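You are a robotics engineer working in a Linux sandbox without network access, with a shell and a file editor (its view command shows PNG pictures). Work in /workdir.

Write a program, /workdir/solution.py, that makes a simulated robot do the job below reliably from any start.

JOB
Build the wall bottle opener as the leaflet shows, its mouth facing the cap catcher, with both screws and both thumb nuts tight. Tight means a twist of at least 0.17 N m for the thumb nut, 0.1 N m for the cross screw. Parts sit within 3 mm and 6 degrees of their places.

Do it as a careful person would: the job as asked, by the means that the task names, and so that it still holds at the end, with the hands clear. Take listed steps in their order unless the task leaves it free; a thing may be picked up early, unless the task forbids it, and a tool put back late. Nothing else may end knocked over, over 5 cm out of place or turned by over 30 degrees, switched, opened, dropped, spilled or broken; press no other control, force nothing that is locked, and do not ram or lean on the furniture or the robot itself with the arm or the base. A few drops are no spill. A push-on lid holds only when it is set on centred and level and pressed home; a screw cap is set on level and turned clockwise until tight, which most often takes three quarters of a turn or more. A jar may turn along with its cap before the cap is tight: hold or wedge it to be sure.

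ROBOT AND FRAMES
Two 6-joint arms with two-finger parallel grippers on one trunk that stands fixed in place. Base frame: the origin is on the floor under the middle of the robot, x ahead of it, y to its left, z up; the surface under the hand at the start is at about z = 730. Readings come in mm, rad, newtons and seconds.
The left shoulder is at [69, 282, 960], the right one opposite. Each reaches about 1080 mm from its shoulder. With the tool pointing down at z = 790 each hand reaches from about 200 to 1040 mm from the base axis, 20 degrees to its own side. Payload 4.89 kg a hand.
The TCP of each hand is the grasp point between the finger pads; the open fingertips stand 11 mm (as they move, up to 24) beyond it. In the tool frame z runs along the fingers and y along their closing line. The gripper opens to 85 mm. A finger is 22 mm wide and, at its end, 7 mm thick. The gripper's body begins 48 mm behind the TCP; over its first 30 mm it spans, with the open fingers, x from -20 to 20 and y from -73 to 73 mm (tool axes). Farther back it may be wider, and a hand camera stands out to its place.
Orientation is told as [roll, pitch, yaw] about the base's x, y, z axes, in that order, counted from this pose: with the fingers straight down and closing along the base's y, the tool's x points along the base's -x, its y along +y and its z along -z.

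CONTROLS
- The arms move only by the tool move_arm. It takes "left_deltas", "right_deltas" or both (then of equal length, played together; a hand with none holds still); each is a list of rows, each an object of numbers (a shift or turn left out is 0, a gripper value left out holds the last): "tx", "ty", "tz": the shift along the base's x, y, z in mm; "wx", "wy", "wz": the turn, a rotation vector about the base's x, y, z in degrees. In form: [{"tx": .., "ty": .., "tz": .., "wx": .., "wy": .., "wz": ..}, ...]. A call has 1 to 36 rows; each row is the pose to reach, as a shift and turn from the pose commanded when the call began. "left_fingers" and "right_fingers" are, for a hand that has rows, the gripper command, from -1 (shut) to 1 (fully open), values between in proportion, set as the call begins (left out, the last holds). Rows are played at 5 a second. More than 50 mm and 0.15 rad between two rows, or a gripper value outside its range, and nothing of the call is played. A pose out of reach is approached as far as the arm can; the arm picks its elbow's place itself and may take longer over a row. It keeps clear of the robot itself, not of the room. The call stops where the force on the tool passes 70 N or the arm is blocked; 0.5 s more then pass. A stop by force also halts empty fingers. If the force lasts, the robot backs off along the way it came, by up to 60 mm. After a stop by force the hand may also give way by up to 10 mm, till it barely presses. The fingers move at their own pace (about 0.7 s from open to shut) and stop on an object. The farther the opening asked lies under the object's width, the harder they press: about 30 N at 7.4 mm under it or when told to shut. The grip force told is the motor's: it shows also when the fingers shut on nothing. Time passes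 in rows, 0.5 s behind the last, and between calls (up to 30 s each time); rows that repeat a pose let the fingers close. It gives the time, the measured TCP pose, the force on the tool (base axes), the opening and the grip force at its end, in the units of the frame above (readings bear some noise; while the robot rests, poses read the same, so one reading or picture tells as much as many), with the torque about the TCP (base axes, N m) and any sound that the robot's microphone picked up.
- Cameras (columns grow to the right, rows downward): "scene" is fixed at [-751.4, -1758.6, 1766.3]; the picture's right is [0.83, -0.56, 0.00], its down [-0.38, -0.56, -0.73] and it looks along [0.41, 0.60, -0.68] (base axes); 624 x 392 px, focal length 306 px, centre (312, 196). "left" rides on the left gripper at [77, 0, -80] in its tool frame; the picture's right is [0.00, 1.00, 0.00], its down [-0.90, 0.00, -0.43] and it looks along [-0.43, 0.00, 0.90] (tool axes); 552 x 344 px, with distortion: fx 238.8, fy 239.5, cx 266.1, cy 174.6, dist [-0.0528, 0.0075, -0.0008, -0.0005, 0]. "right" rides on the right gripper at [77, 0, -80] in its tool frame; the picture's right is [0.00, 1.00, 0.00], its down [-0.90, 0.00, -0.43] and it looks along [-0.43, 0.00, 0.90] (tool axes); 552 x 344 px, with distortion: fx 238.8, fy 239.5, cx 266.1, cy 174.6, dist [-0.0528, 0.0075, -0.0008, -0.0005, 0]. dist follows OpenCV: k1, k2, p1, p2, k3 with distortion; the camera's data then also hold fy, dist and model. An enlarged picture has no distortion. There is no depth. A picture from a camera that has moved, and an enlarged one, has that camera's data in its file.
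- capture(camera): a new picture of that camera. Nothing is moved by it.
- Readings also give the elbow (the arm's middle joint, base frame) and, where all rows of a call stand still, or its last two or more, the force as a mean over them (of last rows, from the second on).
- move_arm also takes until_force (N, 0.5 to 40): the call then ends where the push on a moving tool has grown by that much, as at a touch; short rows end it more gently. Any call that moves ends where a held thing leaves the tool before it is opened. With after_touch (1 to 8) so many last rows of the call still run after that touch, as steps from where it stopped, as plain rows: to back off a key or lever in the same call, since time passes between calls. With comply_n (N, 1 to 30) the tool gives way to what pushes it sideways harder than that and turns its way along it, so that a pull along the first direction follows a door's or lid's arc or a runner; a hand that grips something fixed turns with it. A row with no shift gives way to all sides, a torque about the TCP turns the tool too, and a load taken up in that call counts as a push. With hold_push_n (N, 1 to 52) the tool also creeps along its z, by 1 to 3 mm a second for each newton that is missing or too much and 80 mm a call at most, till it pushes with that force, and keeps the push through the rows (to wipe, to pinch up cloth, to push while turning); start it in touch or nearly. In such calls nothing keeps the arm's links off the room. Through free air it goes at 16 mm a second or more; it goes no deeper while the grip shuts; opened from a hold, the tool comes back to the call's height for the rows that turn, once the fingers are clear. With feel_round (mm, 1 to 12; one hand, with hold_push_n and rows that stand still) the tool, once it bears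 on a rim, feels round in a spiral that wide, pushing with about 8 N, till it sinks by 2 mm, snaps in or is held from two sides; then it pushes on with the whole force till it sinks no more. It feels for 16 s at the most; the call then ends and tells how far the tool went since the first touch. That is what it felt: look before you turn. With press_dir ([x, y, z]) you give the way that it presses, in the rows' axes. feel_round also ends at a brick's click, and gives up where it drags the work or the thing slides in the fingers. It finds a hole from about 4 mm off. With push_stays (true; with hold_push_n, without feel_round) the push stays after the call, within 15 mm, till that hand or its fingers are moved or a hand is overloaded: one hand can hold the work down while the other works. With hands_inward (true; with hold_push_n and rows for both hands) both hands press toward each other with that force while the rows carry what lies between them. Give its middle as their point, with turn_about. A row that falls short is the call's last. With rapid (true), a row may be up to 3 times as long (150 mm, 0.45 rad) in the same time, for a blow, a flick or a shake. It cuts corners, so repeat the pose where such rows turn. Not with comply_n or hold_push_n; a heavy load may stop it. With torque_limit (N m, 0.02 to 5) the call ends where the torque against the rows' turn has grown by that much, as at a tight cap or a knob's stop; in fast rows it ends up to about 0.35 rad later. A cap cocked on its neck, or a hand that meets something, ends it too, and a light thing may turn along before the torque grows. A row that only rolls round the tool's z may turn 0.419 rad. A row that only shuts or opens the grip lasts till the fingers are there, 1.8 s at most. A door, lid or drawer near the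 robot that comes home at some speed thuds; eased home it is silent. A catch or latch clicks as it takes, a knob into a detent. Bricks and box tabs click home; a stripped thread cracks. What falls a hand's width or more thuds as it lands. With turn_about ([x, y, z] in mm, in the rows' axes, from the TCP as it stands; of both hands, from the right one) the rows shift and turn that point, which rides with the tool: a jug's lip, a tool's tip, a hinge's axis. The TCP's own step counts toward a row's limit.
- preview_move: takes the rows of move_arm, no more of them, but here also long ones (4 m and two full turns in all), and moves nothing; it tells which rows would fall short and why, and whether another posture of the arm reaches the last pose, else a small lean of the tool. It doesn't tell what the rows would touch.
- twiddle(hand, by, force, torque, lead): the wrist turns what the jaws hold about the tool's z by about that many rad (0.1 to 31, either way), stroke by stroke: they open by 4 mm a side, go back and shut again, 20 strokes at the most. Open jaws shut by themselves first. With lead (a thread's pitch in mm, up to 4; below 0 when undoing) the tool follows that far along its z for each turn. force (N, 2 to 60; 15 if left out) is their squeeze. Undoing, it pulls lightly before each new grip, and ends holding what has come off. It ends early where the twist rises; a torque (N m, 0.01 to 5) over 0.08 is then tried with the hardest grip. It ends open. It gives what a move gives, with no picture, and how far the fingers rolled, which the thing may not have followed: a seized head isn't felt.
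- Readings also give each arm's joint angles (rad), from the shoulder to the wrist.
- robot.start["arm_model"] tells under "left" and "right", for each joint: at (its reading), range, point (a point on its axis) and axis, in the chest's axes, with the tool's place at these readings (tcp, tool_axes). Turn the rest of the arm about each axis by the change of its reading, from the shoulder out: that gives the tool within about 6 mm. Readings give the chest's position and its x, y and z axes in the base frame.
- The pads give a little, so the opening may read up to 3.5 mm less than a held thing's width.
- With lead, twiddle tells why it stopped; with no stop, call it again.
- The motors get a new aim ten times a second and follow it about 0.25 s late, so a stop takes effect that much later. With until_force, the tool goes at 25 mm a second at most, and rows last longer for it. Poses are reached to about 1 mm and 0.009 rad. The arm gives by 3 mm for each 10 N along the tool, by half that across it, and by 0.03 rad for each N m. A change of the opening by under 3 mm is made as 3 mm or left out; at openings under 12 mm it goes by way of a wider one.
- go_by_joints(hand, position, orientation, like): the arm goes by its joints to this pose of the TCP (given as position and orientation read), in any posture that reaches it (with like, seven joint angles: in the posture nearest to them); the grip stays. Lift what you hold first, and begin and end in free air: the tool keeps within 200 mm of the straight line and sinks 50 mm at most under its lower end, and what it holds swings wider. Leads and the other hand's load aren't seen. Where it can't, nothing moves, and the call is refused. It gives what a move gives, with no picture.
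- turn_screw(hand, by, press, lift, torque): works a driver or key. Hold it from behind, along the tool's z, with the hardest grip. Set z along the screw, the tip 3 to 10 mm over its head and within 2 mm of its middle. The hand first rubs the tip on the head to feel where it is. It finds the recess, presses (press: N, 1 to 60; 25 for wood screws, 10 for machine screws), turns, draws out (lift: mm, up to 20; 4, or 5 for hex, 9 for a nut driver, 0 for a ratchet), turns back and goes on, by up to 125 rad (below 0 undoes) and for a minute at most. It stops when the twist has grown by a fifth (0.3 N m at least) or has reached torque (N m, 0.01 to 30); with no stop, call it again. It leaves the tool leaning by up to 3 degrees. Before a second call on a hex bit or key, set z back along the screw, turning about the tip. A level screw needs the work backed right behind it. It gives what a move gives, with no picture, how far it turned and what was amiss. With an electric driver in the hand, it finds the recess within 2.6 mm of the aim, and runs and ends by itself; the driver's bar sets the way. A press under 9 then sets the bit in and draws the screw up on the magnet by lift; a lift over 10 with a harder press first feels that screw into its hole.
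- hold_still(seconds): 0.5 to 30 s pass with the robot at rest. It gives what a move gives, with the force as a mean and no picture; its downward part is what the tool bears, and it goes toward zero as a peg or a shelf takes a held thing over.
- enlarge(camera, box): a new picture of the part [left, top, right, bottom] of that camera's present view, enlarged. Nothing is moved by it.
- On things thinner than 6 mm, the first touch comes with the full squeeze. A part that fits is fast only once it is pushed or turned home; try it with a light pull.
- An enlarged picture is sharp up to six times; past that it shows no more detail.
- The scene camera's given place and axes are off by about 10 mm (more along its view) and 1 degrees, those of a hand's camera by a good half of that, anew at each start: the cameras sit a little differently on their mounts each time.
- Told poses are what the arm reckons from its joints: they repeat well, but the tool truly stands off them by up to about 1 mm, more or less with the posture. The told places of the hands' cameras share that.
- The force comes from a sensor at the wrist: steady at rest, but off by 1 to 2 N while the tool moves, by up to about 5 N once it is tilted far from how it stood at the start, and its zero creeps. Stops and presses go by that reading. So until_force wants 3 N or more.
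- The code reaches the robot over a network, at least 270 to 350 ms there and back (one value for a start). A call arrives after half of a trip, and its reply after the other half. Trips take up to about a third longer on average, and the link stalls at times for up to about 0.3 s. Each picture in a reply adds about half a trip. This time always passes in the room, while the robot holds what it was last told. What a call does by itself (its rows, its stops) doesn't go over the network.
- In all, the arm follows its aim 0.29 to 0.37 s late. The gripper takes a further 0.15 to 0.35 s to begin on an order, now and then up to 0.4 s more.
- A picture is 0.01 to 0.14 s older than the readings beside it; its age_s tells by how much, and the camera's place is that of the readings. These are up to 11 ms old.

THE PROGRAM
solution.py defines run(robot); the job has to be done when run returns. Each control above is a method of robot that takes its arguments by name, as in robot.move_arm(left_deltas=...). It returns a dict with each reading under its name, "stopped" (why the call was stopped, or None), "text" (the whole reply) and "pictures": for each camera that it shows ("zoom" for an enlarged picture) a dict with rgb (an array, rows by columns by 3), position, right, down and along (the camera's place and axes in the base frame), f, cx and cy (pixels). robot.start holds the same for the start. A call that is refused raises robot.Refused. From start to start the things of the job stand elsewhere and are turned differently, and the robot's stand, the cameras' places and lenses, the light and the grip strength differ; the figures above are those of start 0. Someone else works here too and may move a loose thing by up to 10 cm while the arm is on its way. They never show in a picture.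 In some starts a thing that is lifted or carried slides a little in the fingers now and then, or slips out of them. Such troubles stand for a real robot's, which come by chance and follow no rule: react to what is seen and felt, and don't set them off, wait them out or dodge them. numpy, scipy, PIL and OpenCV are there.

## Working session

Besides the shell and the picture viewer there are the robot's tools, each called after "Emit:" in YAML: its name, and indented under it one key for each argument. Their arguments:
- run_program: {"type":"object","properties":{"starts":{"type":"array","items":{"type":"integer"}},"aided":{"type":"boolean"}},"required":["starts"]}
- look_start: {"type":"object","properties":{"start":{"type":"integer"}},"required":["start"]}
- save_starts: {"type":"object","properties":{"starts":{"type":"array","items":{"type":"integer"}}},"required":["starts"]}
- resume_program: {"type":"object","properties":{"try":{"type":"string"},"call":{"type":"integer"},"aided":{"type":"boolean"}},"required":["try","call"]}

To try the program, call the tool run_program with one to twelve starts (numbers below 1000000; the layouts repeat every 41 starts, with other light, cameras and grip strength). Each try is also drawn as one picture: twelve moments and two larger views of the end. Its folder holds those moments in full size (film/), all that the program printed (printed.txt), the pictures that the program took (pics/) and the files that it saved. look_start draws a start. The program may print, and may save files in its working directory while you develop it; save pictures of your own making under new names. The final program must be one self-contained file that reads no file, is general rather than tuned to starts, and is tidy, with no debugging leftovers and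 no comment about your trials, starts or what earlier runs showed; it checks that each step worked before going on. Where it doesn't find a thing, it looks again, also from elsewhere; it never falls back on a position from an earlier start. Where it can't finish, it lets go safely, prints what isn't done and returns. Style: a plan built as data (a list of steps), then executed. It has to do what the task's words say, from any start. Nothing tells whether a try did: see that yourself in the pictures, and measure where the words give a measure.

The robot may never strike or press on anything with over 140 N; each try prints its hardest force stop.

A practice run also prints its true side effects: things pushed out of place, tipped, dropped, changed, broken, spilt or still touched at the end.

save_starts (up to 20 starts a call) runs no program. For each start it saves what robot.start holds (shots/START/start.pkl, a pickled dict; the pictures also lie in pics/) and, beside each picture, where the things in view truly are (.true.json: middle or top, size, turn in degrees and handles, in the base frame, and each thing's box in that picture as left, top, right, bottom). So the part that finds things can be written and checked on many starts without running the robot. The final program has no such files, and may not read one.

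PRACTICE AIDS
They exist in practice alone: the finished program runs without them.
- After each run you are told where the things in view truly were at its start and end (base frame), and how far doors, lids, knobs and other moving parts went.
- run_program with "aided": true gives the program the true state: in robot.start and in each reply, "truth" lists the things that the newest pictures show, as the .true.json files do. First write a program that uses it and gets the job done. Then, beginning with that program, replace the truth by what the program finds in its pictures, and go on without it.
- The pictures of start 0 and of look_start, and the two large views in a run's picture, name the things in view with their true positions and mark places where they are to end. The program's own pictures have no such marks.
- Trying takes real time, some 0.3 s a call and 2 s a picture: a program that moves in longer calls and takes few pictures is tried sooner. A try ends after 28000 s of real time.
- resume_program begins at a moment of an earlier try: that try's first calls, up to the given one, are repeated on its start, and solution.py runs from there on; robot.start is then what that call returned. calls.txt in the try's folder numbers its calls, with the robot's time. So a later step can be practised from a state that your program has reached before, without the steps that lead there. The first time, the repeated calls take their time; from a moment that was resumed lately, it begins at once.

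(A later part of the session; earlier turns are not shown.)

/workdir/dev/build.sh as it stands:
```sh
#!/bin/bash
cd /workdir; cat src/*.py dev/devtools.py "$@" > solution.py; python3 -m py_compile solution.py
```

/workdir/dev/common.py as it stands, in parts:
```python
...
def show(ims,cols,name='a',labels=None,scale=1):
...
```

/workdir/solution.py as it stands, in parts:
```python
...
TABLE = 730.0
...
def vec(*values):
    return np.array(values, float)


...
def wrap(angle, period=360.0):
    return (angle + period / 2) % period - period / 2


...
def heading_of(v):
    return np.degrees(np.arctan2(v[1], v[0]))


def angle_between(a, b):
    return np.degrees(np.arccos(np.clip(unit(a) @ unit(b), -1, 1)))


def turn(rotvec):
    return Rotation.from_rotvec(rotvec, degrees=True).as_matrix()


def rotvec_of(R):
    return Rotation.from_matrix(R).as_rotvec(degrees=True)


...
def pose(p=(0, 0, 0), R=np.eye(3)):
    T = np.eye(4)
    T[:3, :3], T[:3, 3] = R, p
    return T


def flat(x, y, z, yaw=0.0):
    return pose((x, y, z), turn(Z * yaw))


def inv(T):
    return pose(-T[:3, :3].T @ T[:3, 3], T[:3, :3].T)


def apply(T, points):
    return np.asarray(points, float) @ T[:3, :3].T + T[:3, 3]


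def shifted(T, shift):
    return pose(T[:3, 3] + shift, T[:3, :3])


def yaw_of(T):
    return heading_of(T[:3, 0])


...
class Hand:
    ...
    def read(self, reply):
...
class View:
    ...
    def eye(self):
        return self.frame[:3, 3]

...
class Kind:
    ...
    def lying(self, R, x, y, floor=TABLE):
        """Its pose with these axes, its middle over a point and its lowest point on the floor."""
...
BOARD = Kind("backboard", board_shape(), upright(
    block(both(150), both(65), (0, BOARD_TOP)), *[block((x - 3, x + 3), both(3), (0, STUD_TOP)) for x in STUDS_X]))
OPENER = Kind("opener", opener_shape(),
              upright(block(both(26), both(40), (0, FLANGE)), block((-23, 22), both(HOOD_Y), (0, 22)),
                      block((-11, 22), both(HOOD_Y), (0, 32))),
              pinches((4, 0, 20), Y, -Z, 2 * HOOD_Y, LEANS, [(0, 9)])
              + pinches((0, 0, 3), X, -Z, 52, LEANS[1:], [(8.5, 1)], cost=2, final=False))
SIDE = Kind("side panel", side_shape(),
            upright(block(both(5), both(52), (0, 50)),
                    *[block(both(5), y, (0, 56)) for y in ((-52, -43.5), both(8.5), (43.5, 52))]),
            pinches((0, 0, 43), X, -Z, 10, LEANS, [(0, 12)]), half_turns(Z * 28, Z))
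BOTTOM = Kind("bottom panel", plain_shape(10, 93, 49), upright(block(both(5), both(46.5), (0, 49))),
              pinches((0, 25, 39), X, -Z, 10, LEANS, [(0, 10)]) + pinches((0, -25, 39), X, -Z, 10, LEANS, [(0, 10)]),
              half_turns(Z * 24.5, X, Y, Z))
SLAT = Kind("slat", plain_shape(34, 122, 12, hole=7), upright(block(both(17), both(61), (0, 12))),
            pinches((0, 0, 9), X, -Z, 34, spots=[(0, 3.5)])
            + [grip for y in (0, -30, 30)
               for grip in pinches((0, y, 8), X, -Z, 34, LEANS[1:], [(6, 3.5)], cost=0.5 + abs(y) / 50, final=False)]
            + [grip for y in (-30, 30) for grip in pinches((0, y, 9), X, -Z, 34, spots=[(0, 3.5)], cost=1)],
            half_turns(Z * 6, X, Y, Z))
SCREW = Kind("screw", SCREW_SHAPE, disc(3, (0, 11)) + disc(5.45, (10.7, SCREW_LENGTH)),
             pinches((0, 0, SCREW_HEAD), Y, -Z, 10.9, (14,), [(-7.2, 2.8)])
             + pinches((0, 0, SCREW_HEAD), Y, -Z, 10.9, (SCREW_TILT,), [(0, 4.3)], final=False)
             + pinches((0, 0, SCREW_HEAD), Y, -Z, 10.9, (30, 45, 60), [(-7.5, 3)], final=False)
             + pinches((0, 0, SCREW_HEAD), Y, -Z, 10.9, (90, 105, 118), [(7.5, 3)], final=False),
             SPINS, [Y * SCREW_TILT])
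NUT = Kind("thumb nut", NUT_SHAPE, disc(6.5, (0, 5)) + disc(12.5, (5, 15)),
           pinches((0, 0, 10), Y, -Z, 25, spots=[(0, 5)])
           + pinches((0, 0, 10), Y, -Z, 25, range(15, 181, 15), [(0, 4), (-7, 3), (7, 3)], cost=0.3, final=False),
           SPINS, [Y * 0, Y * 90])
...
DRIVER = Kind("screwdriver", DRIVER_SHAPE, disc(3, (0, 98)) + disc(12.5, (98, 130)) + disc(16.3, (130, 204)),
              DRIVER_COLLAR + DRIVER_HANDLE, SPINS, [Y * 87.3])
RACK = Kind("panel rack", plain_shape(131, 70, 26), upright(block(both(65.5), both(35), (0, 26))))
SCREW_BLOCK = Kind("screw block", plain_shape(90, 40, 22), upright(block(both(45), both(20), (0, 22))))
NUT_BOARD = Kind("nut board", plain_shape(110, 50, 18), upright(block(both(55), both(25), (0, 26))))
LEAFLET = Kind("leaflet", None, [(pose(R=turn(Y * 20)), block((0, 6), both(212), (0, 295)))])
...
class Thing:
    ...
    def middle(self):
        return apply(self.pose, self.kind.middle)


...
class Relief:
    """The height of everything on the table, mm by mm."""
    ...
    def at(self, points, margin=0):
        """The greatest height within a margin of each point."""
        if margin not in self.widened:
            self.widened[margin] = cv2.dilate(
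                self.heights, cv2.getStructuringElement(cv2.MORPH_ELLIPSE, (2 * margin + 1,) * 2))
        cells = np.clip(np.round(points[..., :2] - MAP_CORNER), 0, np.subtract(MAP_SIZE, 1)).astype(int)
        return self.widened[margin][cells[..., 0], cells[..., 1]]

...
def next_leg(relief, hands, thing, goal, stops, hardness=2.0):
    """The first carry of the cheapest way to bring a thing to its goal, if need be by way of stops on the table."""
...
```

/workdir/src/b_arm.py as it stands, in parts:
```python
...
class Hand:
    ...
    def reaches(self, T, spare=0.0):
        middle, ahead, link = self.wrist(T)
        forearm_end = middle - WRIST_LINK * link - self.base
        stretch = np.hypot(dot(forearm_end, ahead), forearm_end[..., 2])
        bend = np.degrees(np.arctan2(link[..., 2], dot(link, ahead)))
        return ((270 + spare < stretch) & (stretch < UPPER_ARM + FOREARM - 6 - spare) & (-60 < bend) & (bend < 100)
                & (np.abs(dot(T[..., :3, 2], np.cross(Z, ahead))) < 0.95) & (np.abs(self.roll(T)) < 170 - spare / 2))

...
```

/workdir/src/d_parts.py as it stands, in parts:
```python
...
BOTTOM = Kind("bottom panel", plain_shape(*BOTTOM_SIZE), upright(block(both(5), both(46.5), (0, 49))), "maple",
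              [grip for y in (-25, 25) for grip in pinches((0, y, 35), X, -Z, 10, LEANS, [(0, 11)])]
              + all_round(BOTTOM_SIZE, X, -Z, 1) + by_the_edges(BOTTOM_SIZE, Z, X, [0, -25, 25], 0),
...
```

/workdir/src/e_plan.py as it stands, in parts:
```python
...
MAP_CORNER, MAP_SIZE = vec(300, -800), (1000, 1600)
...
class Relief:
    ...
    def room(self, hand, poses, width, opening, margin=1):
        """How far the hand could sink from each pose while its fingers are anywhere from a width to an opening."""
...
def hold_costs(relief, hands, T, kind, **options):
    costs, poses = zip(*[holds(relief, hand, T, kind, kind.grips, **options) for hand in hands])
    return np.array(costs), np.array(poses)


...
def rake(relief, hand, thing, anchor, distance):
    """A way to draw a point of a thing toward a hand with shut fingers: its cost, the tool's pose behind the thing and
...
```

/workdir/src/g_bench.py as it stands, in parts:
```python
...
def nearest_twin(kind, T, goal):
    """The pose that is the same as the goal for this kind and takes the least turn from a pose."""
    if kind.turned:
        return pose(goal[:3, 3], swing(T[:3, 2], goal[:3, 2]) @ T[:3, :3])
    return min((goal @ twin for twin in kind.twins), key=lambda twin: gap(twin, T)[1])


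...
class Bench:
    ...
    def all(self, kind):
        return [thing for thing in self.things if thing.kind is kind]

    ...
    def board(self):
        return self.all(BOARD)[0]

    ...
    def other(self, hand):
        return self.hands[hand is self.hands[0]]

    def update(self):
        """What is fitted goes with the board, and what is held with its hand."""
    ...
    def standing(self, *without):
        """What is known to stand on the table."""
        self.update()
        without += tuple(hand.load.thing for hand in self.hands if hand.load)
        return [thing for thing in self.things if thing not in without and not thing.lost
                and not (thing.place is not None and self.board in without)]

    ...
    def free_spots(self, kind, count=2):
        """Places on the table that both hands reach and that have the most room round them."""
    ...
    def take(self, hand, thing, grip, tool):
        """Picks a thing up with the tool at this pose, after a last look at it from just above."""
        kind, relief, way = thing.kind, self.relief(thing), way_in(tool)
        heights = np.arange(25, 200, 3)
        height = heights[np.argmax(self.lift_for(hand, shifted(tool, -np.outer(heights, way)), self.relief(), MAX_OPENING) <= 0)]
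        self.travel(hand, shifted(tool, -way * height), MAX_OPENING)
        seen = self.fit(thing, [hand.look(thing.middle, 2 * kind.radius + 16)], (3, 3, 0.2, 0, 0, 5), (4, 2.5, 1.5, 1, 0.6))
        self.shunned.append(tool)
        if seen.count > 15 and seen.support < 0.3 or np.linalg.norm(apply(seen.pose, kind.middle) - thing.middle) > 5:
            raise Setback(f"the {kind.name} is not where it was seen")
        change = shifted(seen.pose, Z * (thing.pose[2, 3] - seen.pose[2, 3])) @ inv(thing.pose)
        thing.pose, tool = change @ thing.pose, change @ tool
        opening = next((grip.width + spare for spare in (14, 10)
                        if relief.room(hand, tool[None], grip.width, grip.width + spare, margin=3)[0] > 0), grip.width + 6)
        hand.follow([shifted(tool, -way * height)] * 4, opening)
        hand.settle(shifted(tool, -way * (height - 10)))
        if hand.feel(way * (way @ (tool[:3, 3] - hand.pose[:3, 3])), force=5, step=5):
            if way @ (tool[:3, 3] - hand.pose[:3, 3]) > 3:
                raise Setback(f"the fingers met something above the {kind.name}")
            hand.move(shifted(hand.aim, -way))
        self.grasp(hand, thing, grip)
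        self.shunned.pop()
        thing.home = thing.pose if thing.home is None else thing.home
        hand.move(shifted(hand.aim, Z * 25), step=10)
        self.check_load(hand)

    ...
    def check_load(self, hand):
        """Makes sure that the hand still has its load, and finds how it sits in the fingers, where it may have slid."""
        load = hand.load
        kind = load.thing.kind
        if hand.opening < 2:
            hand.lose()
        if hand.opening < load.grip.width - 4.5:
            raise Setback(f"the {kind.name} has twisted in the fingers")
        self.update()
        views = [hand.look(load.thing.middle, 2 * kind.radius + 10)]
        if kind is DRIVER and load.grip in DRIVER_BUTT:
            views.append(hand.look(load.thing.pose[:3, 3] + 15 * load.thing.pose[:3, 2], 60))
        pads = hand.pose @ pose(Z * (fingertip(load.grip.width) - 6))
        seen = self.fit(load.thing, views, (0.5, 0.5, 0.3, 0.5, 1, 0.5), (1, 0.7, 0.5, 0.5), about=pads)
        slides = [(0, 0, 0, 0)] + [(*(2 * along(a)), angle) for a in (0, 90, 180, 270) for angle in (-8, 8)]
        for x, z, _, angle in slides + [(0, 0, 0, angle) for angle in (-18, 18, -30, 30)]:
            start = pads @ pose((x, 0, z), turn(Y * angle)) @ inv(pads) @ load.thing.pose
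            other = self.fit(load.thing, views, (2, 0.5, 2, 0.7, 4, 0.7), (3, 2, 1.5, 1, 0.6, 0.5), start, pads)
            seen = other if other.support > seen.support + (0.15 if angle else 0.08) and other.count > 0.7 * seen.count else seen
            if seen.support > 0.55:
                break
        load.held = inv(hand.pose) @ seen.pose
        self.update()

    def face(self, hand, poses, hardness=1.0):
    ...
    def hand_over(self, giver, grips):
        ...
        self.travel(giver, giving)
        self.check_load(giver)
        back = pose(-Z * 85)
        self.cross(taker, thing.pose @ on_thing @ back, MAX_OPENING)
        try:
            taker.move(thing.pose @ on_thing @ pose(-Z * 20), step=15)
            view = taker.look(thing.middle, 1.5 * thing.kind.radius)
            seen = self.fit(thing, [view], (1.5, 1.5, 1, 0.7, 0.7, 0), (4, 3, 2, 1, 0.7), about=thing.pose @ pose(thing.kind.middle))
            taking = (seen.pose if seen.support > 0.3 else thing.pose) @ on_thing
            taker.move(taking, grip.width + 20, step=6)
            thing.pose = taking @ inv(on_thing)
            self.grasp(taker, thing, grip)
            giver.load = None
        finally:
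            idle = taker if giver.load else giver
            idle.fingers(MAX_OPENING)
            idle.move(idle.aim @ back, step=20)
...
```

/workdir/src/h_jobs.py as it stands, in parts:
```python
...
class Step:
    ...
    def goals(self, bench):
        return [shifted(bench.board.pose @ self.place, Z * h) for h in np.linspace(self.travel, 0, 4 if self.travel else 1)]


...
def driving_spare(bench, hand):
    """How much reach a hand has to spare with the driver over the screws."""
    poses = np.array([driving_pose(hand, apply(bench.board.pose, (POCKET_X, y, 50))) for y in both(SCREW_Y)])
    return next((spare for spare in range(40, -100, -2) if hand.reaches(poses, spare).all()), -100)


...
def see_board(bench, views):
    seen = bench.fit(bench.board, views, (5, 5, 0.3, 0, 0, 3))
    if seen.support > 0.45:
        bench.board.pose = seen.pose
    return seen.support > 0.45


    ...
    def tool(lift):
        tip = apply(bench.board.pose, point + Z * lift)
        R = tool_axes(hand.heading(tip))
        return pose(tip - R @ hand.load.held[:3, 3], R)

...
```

```bash
cd /workdir && cat > dev/devtools.py <<'EOF'


class Dev:
    """Development only."""
    NAMES = {'oak backboard': BOARD, 'cast opener': OPENER, 'notched catcher side': SIDE, 'catcher bottom': BOTTOM, 'front slat': SLAT, 'cross screw': SCREW,
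             'thumb nut': NUT, 'cross screwdriver': DRIVER, 'panel rack': RACK, 'screw block': SCREW_BLOCK, 'nut board': NUT_BOARD, 'wall opener leaflet': LEAFLET}

    def __init__(self):
        import time
        np.set_printoptions(precision=2, suppress=True, linewidth=250)
        self.truth, self.latest, self.n, self.t, self.calls, self.lines = {}, [], 0, 0, 0, open('log.txt', 'w')
        self.data, self.clock = open('data.pkl', 'wb'), time.process_time

    def dump(self, **k):
        import pickle
        pickle.dump(k, self.data); self.data.flush()

    def log(self, *a):
        print(f'[{self.t:.0f}s v{self.n}]', *[round(float(v), 2) if isinstance(v, (float, np.floating)) else v for v in a], file=self.lines, flush=True)

    def call(self, hand, options, reply):
        self.t = reply['time']
        sound = [l for l in reply['text'].split('\n') if 'sound' in l or 'heard' in l or 'microphone' in l]
        if reply['stopped'] and ('until_force' not in options or 'left the tool' in reply['stopped']) or sound:
            self.log('CALL', hand.side, {k: v for k, v in options.items() if 'deltas' not in k}, reply['stopped'], sound, 'at', hand.pose[:3, 3])

    def picture(self, hand, reply):
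        self.note(reply)
        self.n += 1
        self.dump(what='view', n=self.n, pic={k: v for k, v in reply['pictures']['zoom'].items() if k != 'rgb'}, lens=hand.lens_error, opening=hand.opening,
                  side=hand.side, pose=hand.pose, offset=hand.offset, colour=hand.table_colour, truth=reply.get('truth'))

    def note(self, reply):
        self.latest = reply.get('truth') or []
        for t in self.latest:
            for k in [k for k in self.truth if k[0] == t['name'] and np.linalg.norm(np.subtract(k[1], t['centre'])) < 8]:
                del self.truth[k]
            self.truth[t['name'], tuple(t['centre'])] = t

    def error(self, kind, T, pool=None):
        ts = [t for t in (self.latest if pool is None else pool) if self.NAMES.get(t['name']) is kind]
        if not ts:
            return ''
        m = apply(T, kind.middle)
        t = min(ts, key=lambda t: np.linalg.norm(m - t['centre']))
        yaw = heading_of(T[:3, 2]) + 180 if kind in (SCREW, DRIVER) else yaw_of(T)
        return f"err {np.round(m - t['centre'], 1)} yaw {wrap(yaw - t['yaw'], 360 if kind in (BOARD, OPENER, SCREW, DRIVER) else 180):.0f} tilt {angle_between(T[:3, 2], Z):.0f}/{t['tilt']}"

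    def fit(self, thing, views, start, result):
        self.dump(what='fit', n=self.n, kind=thing.kind.name, pose=result.pose, start=start, support=result.support, count=result.count, views=len(views))

    def loaded(self, hand, seen, before):
        k = hand.load.thing.kind
        self.log('  load', k.name, 'support', seen.support, seen.count, 'slid', apply(hand.load.held, k.middle) - apply(before, k.middle),
                 rotvec_of(hand.load.held[:3, :3] @ before[:3, :3].T), self.error(k, seen.pose))
        self.dump(what='best', n=self.n, kind=k.name, pose=seen.pose)

    def seen(self, tag, thing, seen):
        self.log('  ' + tag, thing.kind.name, 'support', seen.support, seen.count, 'moved', apply(seen.pose, thing.kind.middle) - thing.middle, self.error(thing.kind, seen.pose))
        self.dump(what='best', n=self.n, kind=thing.kind.name, pose=seen.pose)

    def recognised(self, bench, thing, views, found, starts):
        best = max(found, key=lambda e: e[0])
        self.log('recognised', thing.kind.name, views[0].hand.side, 'support', best[1], 'fill', best[2], 'at', apply(best[3], thing.kind.middle).round(), self.error(thing.kind, best[3]),
                 'scores', np.array([f[0] for f in found]))
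        self.dump(what='best', n=self.n, kind=thing.kind.name, pose=best[3])
        self.dump(what='state', n=self.n, index=bench.things.index(thing), rough=starts[0][0], things=[(t.kind.name, t.pose, t.place, t.lost) for t in bench.things])

    def surveyed(self, bench):
        for t in bench.things:
            self.log('  survey', t.kind.name, 'LOST' * t.lost, t.middle.round(), self.error(t.kind, t.pose, list(self.truth.values())))
        self.dump(what='state', n=self.n, things=[(t.kind.name, t.pose, t.place, t.lost) for t in bench.things])

    def confirmed(self, bench, thing, seen, goals):
        k = thing.kind
        T = nearest_twin(k, seen.pose, goals[-1])
        self.log('confirm', k.name, 'support', seen.support, seen.count, 'off', apply(seen.pose, k.middle) - apply(T, k.middle), rotvec_of(seen.pose[:3, :3] @ T[:3, :3].T), self.error(k, seen.pose))
        self.dump(what='best', n=self.n, kind=k.name, pose=seen.pose)

    def said(self, reply):
        self.t = reply['time']
        skip = ('time', 'left_', 'right_', 'chest', 'truth', 'left joints', 'right joints', '- ', 'stopped')
        return repr(reply['stopped']) + ' | ' + ' '.join(l for l in reply['text'].split('\n') if not l.startswith(skip))[:300]

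    def leg(self, thing, leg):
        if leg is None:
            return self.log('leg', thing.kind.name, 'NONE')
        self.log('leg', thing.kind.name, leg.hand.side, 'grip', thing.kind.grips.index(leg.grip), 'last' if leg.stop is None else 'stop at %s' % leg.stop[:3, 3].round(),
                 'lean', round(angle_between(leg.tool[:3, 2], -Z)))

    def step(self, bench, step):
        self.log('STEP', step.text, 'cpu', round(self.clock()))

    def trouble(self, trouble, bug=False):
        import traceback
        where = ' < '.join(f'{f.name}:{f.lineno}' for f in traceback.extract_tb(trouble.__traceback__)[:0:-1])
        self.log('BUG' if bug else 'SETBACK', repr(trouble)[:300], where)
        if bug:
            print('BUG', repr(trouble)[:200], where)

    def end(self, bench):
        self.log('END', 'cpu', round(self.clock()))

    def things(self):
        out = []
        for t in self.truth.values():
            c, k = vec(*t['centre']), self.NAMES.get(t['name'])
            if k is LEAFLET:
                out.append(Thing(LEAFLET, flat(c[0] - 96.5, c[1], TABLE)))
            elif k:
                tilt = Y * t['tilt'] if k is NUT else k.rests[0]
                R = turn(Z * (t['yaw'] + 180 * (k in (SCREW, DRIVER)))) @ turn(tilt)
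                T = k.lying(R, c[0], c[1], 738 if k in (SIDE, BOTTOM) else TABLE)
                lift = c[2] - apply(T, k.middle)[2]
                out.append(Thing(k, shifted(T, Z * lift * (k in (NUT, SCREW) and lift > 4))))
        return out


DEV = Dev()
EOF
python3 - <<'EOF'
p='/workdir/src/g_bench.py'; s=open(p).read()
s=s.replace('''        load.held = inv(hand.pose) @ seen.pose
        self.update()
''','''        before = load.held  # DEV
        load.held = inv(hand.pose) @ seen.pose
        DEV.loaded(hand, seen, before)  # DEV
        self.update()
''')
s=s.replace('''        self.shunned.append(tool)
''','''        DEV.seen("last look", thing, seen)  # DEV
        self.shunned.append(tool)
''')
s=s.replace('''            taking = (seen.pose if''','''            DEV.seen("hand-over", thing, seen)  # DEV
            taking = (seen.pose if''')
open(p,'w').write(s)
p='/workdir/src/h_jobs.py'; s=open(p).read()
s=s.replace('''    if seen.support > 0.45:
        bench.board.pose''','''    DEV.seen("board", bench.board, seen)  # DEV
    if seen.support > 0.45:
        bench.board.pose''')
open(p,'w').write(s)
EOF
cat > dev/planall.py <<'EOF'
exec(open('/workdir/dev/common.py').read()); os.chdir('/tmp'); exec(open('/workdir/dev/devtools.py').read()); os.chdir('/workdir')
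import json
class Rb: pass
TR=pickle.load(open('dev/truth9.pkl','rb'))
def bench_of(k):
    r=Rb(); r.start=pickle.load(open(f'shots/{k}/start.pkl','rb'))
    b=Bench(r); DEV.truth={}
    for f in glob.glob(f'shots/{k}/pics/*.true.json'):
        tr=json.load(open(f)); DEV.note(dict(truth=tr if isinstance(tr,list) else tr['things']))
    DEV.note(dict(truth=TR.get(k,[]))); b.things=DEV.things()
    return b
def route(b,th,finish):
    """simulates fetch"""
    kind=th.kind; txt=''
    for _ in range(5):
        relief=b.relief(th)
        riders=[r for r in b.standing(th) if r.kind.grips and r.place is None and r.middle[2]>Relief([th]).at(r.middle)>TABLE+1]
        if riders: txt+='(rider)'; riders[0].pose=riders[0].kind.lying(turn(riders[0].kind.rests[0]),*b.free_spots(riders[0].kind)[0]); continue
        stops=b.stops(kind)
        leg=next_leg(relief,b.hands,th,finish(relief),stops)
        if leg is None:
            axis=np.eye(3)[np.ptp(kind.corners,axis=0).argmax()]
            cost,start,shift=min((rake(relief,h,th,a,45) for a in apply(th.pose,kind.middle+np.outer((0,-.7,.7),axis)*kind.radius) for h in b.hands),key=lambda o:o[0])
            if np.isinf(cost): return txt+f'FAIL{np.round(th.middle)}'
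            txt+='(shove)'; th.pose=shifted(th.pose,shift); continue
        a=angle_between(leg.tool[:3,2],-Z)
        txt+=f"{leg.hand.side[0]}{a:.0f}"+('' if leg.stop is None else '*')
        if leg.stop is None: return txt
        th.pose=next(t for s,t in stops if s is leg.stop)
    return txt+'LOOP'
if __name__=='__main__':
  for k in (map(int,sys.argv[1:]) if sys.argv[1:] else range(41)):
    b=bench_of(k)
    out=[]; t0=time.time()
    for step in PLAN:
        if step.do is return_driver and b.all(DRIVER):
            d=b.all(DRIVER)[0]; home=d.pose
            spares=np.array([[driving_spare(b,b.other(h))] for h in b.hands]); spares+=max(0,12-spares.max())
            costs=np.where(spares>=0,np.maximum(24-spares,0)/4,np.inf)+DRIVER.unfit
            out.append(f'drv{spares.ravel()[::-1]}:'+route(b,d,lambda _:costs)); d.pose=home
        if step.kind is None or step.do is drive_screw: continue
        kind=step.kind
        th=min((t for t in b.all(kind) if t.place is None),key=lambda t:t.middle[0],default=None)
        if th is None: out.append('?'+kind.name[:3]); continue
        goal=step.goals(b)[0]
        r=route(b,th,lambda relief:hold_costs(relief,b.hands,goal,kind,hardness=2)[0]+kind.unfit)
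        if r not in('l0','r0'): out.append(kind.name[:3]+':'+r)
        th.place=step.place
    print(k,*out,f'{time.time()-t0:.0f}s',flush=True)
EOF
dev/build.sh && python3 -m pyflakes solution.py; (python3 dev/planall.py $(seq 0 20) > /tmp/p1.txt 2>&1 &  python3 dev/planall.py $(seq 21 40) > /tmp/p2.txt 2>&1; wait); cat /tmp/p1.txt /tmp/p2.txt
```

```text
0 scr:l0*l60 scr:r0*l60 drv[ 40 -28]:l3*r3 thu:l15*r0 8s
1 scr:l0*l60 scr:l0*l60 drv[ 40 -34]:l3*r3 6s
2 scr:l0*l60 scr:r0*r60 drv[-20  22]:l3 thu:l15*l0 thu:FAIL[986. -33. 740.] 9s
3 scr:l60 scr:r0*r60 thu:l0*r0 6s
4 scr:l0*l60 scr:l0*l60 drv[40 -6]:l3*r3 6s
5 scr:l60 scr:l0*r60 drv[40 40]:l3 5s
6 scr:r0*r60 scr:l0*r60 drv[24 40]:l3 5s
7 scr:l0*r60 scr:l60 drv[40 40]:l3 bot:FAIL[ 783. -316.  762.] 6s
8 scr:l0*r60 scr:r0*l60 drv[-30  40]:l3 5s
9 scr:l0*l60 scr:r0*r60 drv[40 40]:l3 sla:(rider)r0 5s
10 scr:l0*r60 scr:l0*l60 drv[40 40]:l3 bot:FAIL[ 632. -266.  762.] 8s
11 scr:l60 ?scr drv[40 40]:l3 bot:FAIL[ 661. -302.  762.] 6s
12 scr:l60 scr:r0*l60 drv[40 40]:l3 sla:(rider)r0 4s
13 scr:l60 scr:l0*r60 drv[40 40]:l3 5s
14 scr:l0*l60 scr:l31*r60 drv[-76  12]:l12 thu:l15*r0 thu:r30*r0 8s
15 scr:l0*r60 ?scr drv[40 40]:l3 sla:r15*r0 thu:r15*r0 7s
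16 scr:r60 ?scr drv[ 40 -56]:l3*r3 4s
17 ope:l30*r0 scr:l0*r60 scr:(shove)(shove)(shove)(shove)(shove)LOOP drv[ 12 -16]:l3*r3 18s
18 scr:l0*l60 scr:(shove)l29*r60 drv[40 40]:l3 8s
19 scr:l60 scr:l0*r60 4s
20 scr:l0*r60 scr:r15*r60 drv[-58  40]:l3 sid:r15 thu:l15*l0 thu:l15*r0 8s
21 scr:l0*r60 scr:(shove)(shove)(shove)(shove)(shove)LOOP drv[ 24 -14]:l3*r3 thu:r15*r0 19s
22 scr:l0*r60 scr:l15*l60 drv[40 40]:l3 5s
23 scr:r1*r60 scr:l0*l60 drv[40 -8]:l3*r3 6s
24 scr:l0*l60 scr:r60 drv[40 40]:l3 5s
25 scr:FAIL[835.  57. 734.] scr:l15*l60 drv[ 40 -90]:l3*r3 8s
26 scr:l0*l60 scr:l0*r60 drv[40 40]:l3 sla:(shove)r45*r0 thu:r4*r41 10s
27 ?scr ?scr drv[ 40 -26]:l3*r3 3s
28 scr:l0*r60 scr:r60 drv[40 22]:l3 sla:r0*l0 sla:r0*l0 7s
29 scr:r0*l60 ?scr sla:r30*l0 thu:r30*r0 6s
30 scr:l0*r60 scr:l0*l60 drv[ 40 -30]:l3*r3 sla:l30*l0 thu:r18*l0 9s
31 scr:l0*r60 scr:l0*l60 drv[ 40 -54]:l3*r3 thu:r15*r0 8s
32 scr:l0*r60 ?scr drv[40 40]:l3 thu:r42 4s
33 scr:l60 scr:l15*l60 drv[40 40]:l3 thu:r15*l0 6s
34 scr:r0*l60 scr:l0*l60 drv[ 40 -24]:l3*r3 thu:(shove)(shove)(shove)(shove)(shove)LOOP 25s
35 scr:r0*l60 scr:l0*l60 drv[40 40]:l3 5s
36 scr:l0*r60 scr:l0*r60 drv[-34  40]:l3 5s
37 scr:r15*r60 scr:r0*l60 drv[40 32]:l3 thu:(shove)(shove)r33*r41 12s
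38 scr:l0*l60 scr:l15*r60 drv[40 26]:l3 bot:FAIL[ 719. -281.  762.] thu:r30*l0 10s
39 scr:r0*l60 scr:r0*l60 sid:r15 4s
40 scr:r0*r60 ?scr drv[ 26 -46]:r12 thu:l15*r0 5s
python3.13: No module named pyflakes
```

```bash
cd /workdir && cat > /tmp/d1.py <<'EOF'
__name__='x'
exec(open('/workdir/dev/planall.py').read())
for k in (7,10,11,38):
    b=bench_of(k)
    print(k,'board',b.board.pose[:3,3],yaw_of(b.board.pose))
    for th,y in zip(b.all(SIDE),(-52,52)): th.place=flat(92,y,14,90)
    th=b.all(BOTTOM)[0]; relief=b.relief(th)
    goal=b.board.pose@flat(130,0,14)
    c=hold_costs(relief,b.hands,goal,BOTTOM,hardness=2)[0]+BOTTOM.unfit
    print(np.isfinite(c).sum(1), np.isfinite(hold_costs(relief,b.hands,th.pose,BOTTOM)[0]).sum(1))
    for g in BOTTOM.grips[:2]:
        T=goal@g.tool
        print([ (h.reaches(T), relief.room(h,T[None],10,16)) for h in b.hands])
EOF
python3 /tmp/d1.py
```

```text
7 board [657. -33. 730.] 4.0
[0 0] [ 0 36]
[(np.True_, array([-9.])), (np.True_, array([-9.]))]
[(np.True_, array([-9.])), (np.True_, array([-9.]))]
10 board [653.  -2. 730.] 13.000000000000002
[0 0] [44 44]
[(np.True_, array([-9.])), (np.True_, array([-9.]))]
[(np.True_, array([-9.])), (np.True_, array([-9.]))]
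11 board [626.  44. 730.] -176.0
[0 0] [40 44]
[(np.True_, array([-9.])), (np.True_, array([-9.]))]
[(np.True_, array([-9.])), (np.True_, array([-9.]))]
38 board [642. 168. 730.] 131.0
[0 0] [ 0 44]
[(np.True_, array([-9.])), (np.True_, array([-9.]))]
[(np.True_, array([-9.])), (np.False_, array([-9.]))]
```

```bash
cd /workdir && sed -i 's/for y in (-25, 25) for grip in pinches((0, y, 35)/for y in (-28, 28) for grip in pinches((0, y, 35)/' src/d_parts.py && cat > /tmp/d2.py <<'EOF'
__name__='x'
exec(open('/workdir/dev/planall.py').read())
ims=[];labels=[]
for k,kind in ((2,NUT),(34,NUT),(37,NUT),(17,SCREW),(21,SCREW),(25,SCREW),(18,SCREW),(26,NUT)):
    b=bench_of(k)
    def ease(t): return np.isfinite(hold_costs(b.relief(t),b.hands,t.pose,kind)[0]).sum()
    th=min(b.all(kind),key=ease)
    if k==34: th=max(b.all(kind),key=lambda t:-t.pose[2,2])
    c=hold_costs(b.relief(th),b.hands,th.pose,kind)[0]
    print(k,kind.name,th.middle,'axis',th.pose[:3,2],'grips',[np.flatnonzero(np.isfinite(r)) for r in c],'dist',[np.hypot(*(th.middle-h.base)[:2]).round() for h in b.hands])
    H=b.relief().heights; cx,cy=(th.middle[:2]-MAP_CORNER).astype(int)
    sub=H[cx-100:cx+100,cy-100:cy+100][::-1,::-1]
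    im=cv2.applyColorMap(np.clip((sub-TABLE)*5,0,255).astype(np.uint8),cv2.COLORMAP_VIRIDIS)[...,::-1]
    ims.append(cv2.resize(im,None,fx=1.5,fy=1.5,interpolation=cv2.INTER_NEAREST)); labels.append(f'{k} {kind.name}')
show(ims,4,'a',labels)
EOF
python3 /tmp/d2.py
```

```text
2 thumb nut [986.   -33.   740.09] axis [-0.61 -0.28  0.74] grips [array([], dtype=int64), array([], dtype=int64)] dist [np.float64(1031.0), np.float64(1004.0)]
34 thumb nut [ 785.  -174.   737.5] axis [ 0.  0. -1.] grips [array([58, 59, 64, 65]), array([58, 59, 64, 65, 68, 69, 70, 71, 72, 73])] dist [np.float64(937.0), np.float64(766.0)]
37 thumb nut [917.  -37.  742.3] axis [-0.21 -0.98  0.  ] grips [array([], dtype=int64), array([], dtype=int64)] dist [np.float64(971.0), np.float64(939.0)]
17 screw [ 893.   -227.    734.42] axis [-0.67  0.69  0.27] grips [array([], dtype=int64), array([ 2,  3,  8,  9, 10, 11, 28, 29, 30, 31, 32, 33, 34, 35, 38, 39])] dist [np.float64(1055.0), np.float64(855.0)]
21 screw [848.   150.   734.42] axis [0.72 0.64 0.27] grips [array([ 2,  3,  6,  7,  8,  9, 10, 11, 12, 13, 14, 28, 29, 30, 31, 32, 33, 34, 35, 36, 37, 38, 39, 40, 41]), array([12, 13, 14])] dist [np.float64(833.0), np.float64(972.0)]
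25 screw [835.    57.   734.42] axis [ 0.52 -0.81  0.27] grips [array([], dtype=int64), array([], dtype=int64)] dist [np.float64(856.0), np.float64(910.0)]
18 screw [988.    65.   734.42] axis [0.03 0.96 0.27] grips [array([], dtype=int64), array([], dtype=int64)] dist [np.float64(993.0), np.float64(1047.0)]
26 thumb nut [ 879.   -102.    739.96] axis [0.54 0.38 0.75] grips [array([], dtype=int64), array([], dtype=int64)] dist [np.float64(971.0), np.float64(879.0)]
```

View /workdir/pics/a.png

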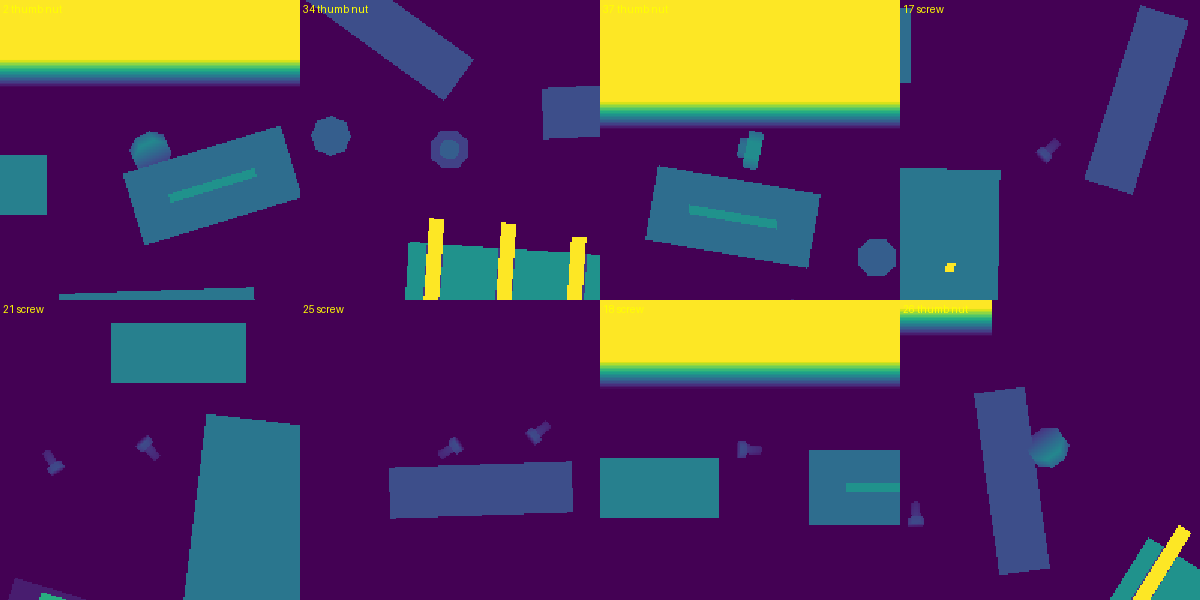

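```bash
cd /workdir && cat > /tmp/d3.py <<'EOF'
exec(open('/workdir/dev/common.py').read())
ims=[];labels=[]
for k in (2,37,26,18):
    d=pickle.load(open(f'runs/009_start{k}/data.pkl','rb'))
    print(k,[s['tag'] for s in d['shots'] if not isinstance(s['tag'],str)])
    print([(t['name'],t['centre'],t['yaw'],t['tilt']) for t in d['truth'] if t['name'] in('thumb nut','nut board','wall opener leaflet')])
    c={2:(986,-33),37:(917,-37),26:(879,-102),18:(988,65)}[k]
    for s in d['shots']:
        if not isinstance(s['tag'],str) and np.hypot(*(np.array(s['tag'][1][:2])-c))<5:
            ims.append(s['pic']['rgb']); labels.append(f"{k} {s['side']} {np.round(s['pic']['position'])}")
show(ims[:9],3,'a',labels,scale=0.8)
EOF
python3 /tmp/d3.py
```

```text
2 [('cast opener', (624.0, 103.0, 746.0)), ('thumb nut', (973.0, 172.0, 737.0)), ('cross screwdriver', (813.0, 165.0, 745.0)), ('front slat', (881.0, -220.0, 736.0)), ('front slat', (954.0, -465.0, 736.0)), ('thumb nut', (986.0, -33.0, 740.0)), ('cross screw', (814.0, -152.0, 734.0)), ('cross screw', (732.0, -159.0, 734.0)), ('panel rack', (729.0, -257.0, 743.0))]
[('thumb nut', [973.0, 172.0, 737.0], -21.0, 0), ('thumb nut', [986.0, -33.0, 740.0], -155.0, 42), ('nut board', [962.0, -75.0, 743.0], -73.0, 0), ('wall opener leaflet', [1124.0, -77.0, 863.0], -90.0, 0)]
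37 [('cast opener', (515.0, 50.0, 746.0)), ('cross screw', (740.0, 171.0, 734.0)), ('cross screwdriver', (819.0, 357.0, 745.0)), ('front slat', (861.0, -244.0, 736.0)), ('front slat', (769.0, -245.0, 736.0)), ('thumb nut', (845.0, -122.0, 737.0)), ('thumb nut', (917.0, -37.0, 742.0)), ('cross screw', (812.0, -71.0, 734.0)), ('panel rack', (599.0, -271.0, 743.0))]
[('thumb nut', [845.0, -122.0, 737.0], -48.0, 0), ('thumb nut', [917.0, -37.0, 742.0], -102.0, 90), ('nut board', [872.0, -26.0, 743.0], -100.0, 0), ('wall opener leaflet', [1027.0, 0.0, 863.0], -90.0, 0)]
26 [('cast opener', (610.0, 323.0, 746.0)), ('thumb nut', (801.0, 307.0, 737.0)), ('cross screw', (821.0, 62.0, 734.0)), ('cross screwdriver', (837.0, 466.0, 745.0)), ('front slat', (858.0, -77.0, 736.0)), ('front slat', (1080.0, -166.0, 736.0)), ('thumb nut', (879.0, -102.0, 740.0)), ('cross screw', (836.0, -13.0, 734.0)), ('panel rack', (756.0, -205.0, 743.0))]
[('thumb nut', [879.0, -102.0, 740.0], 35.0, 41), ('thumb nut', [801.0, 307.0, 737.0], 167.0, 0), ('wall opener leaflet', [1051.0, 149.0, 863.0], -90.0, 0), ('nut board', [913.0, 70.0, 743.0], -90.0, 0)]
18 [('cast opener', (823.0, 228.0, 746.0)), ('cross screw', (666.0, 172.0, 734.0)), ('cross screw', (988.0, 65.0, 734.0)), ('cross screwdriver', (813.0, 375.0, 745.0)), ('front slat', (781.0, -418.0, 736.0)), ('front slat', (925.0, -343.0, 736.0)), ('thumb nut', (883.0, -295.0, 737.0)), ('thumb nut', (873.0, -244.0, 737.0)), ('panel rack', (765.0, -270.0, 743.0))]
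[('thumb nut', [883.0, -295.0, 737.0], -157.0, 0), ('thumb nut', [873.0, -244.0, 737.0], 60.0, 0), ('nut board', [963.0, -30.0, 743.0], -90.0, 0), ('wall opener leaflet', [1125.0, 19.0, 863.0], -93.0, 0)]
```

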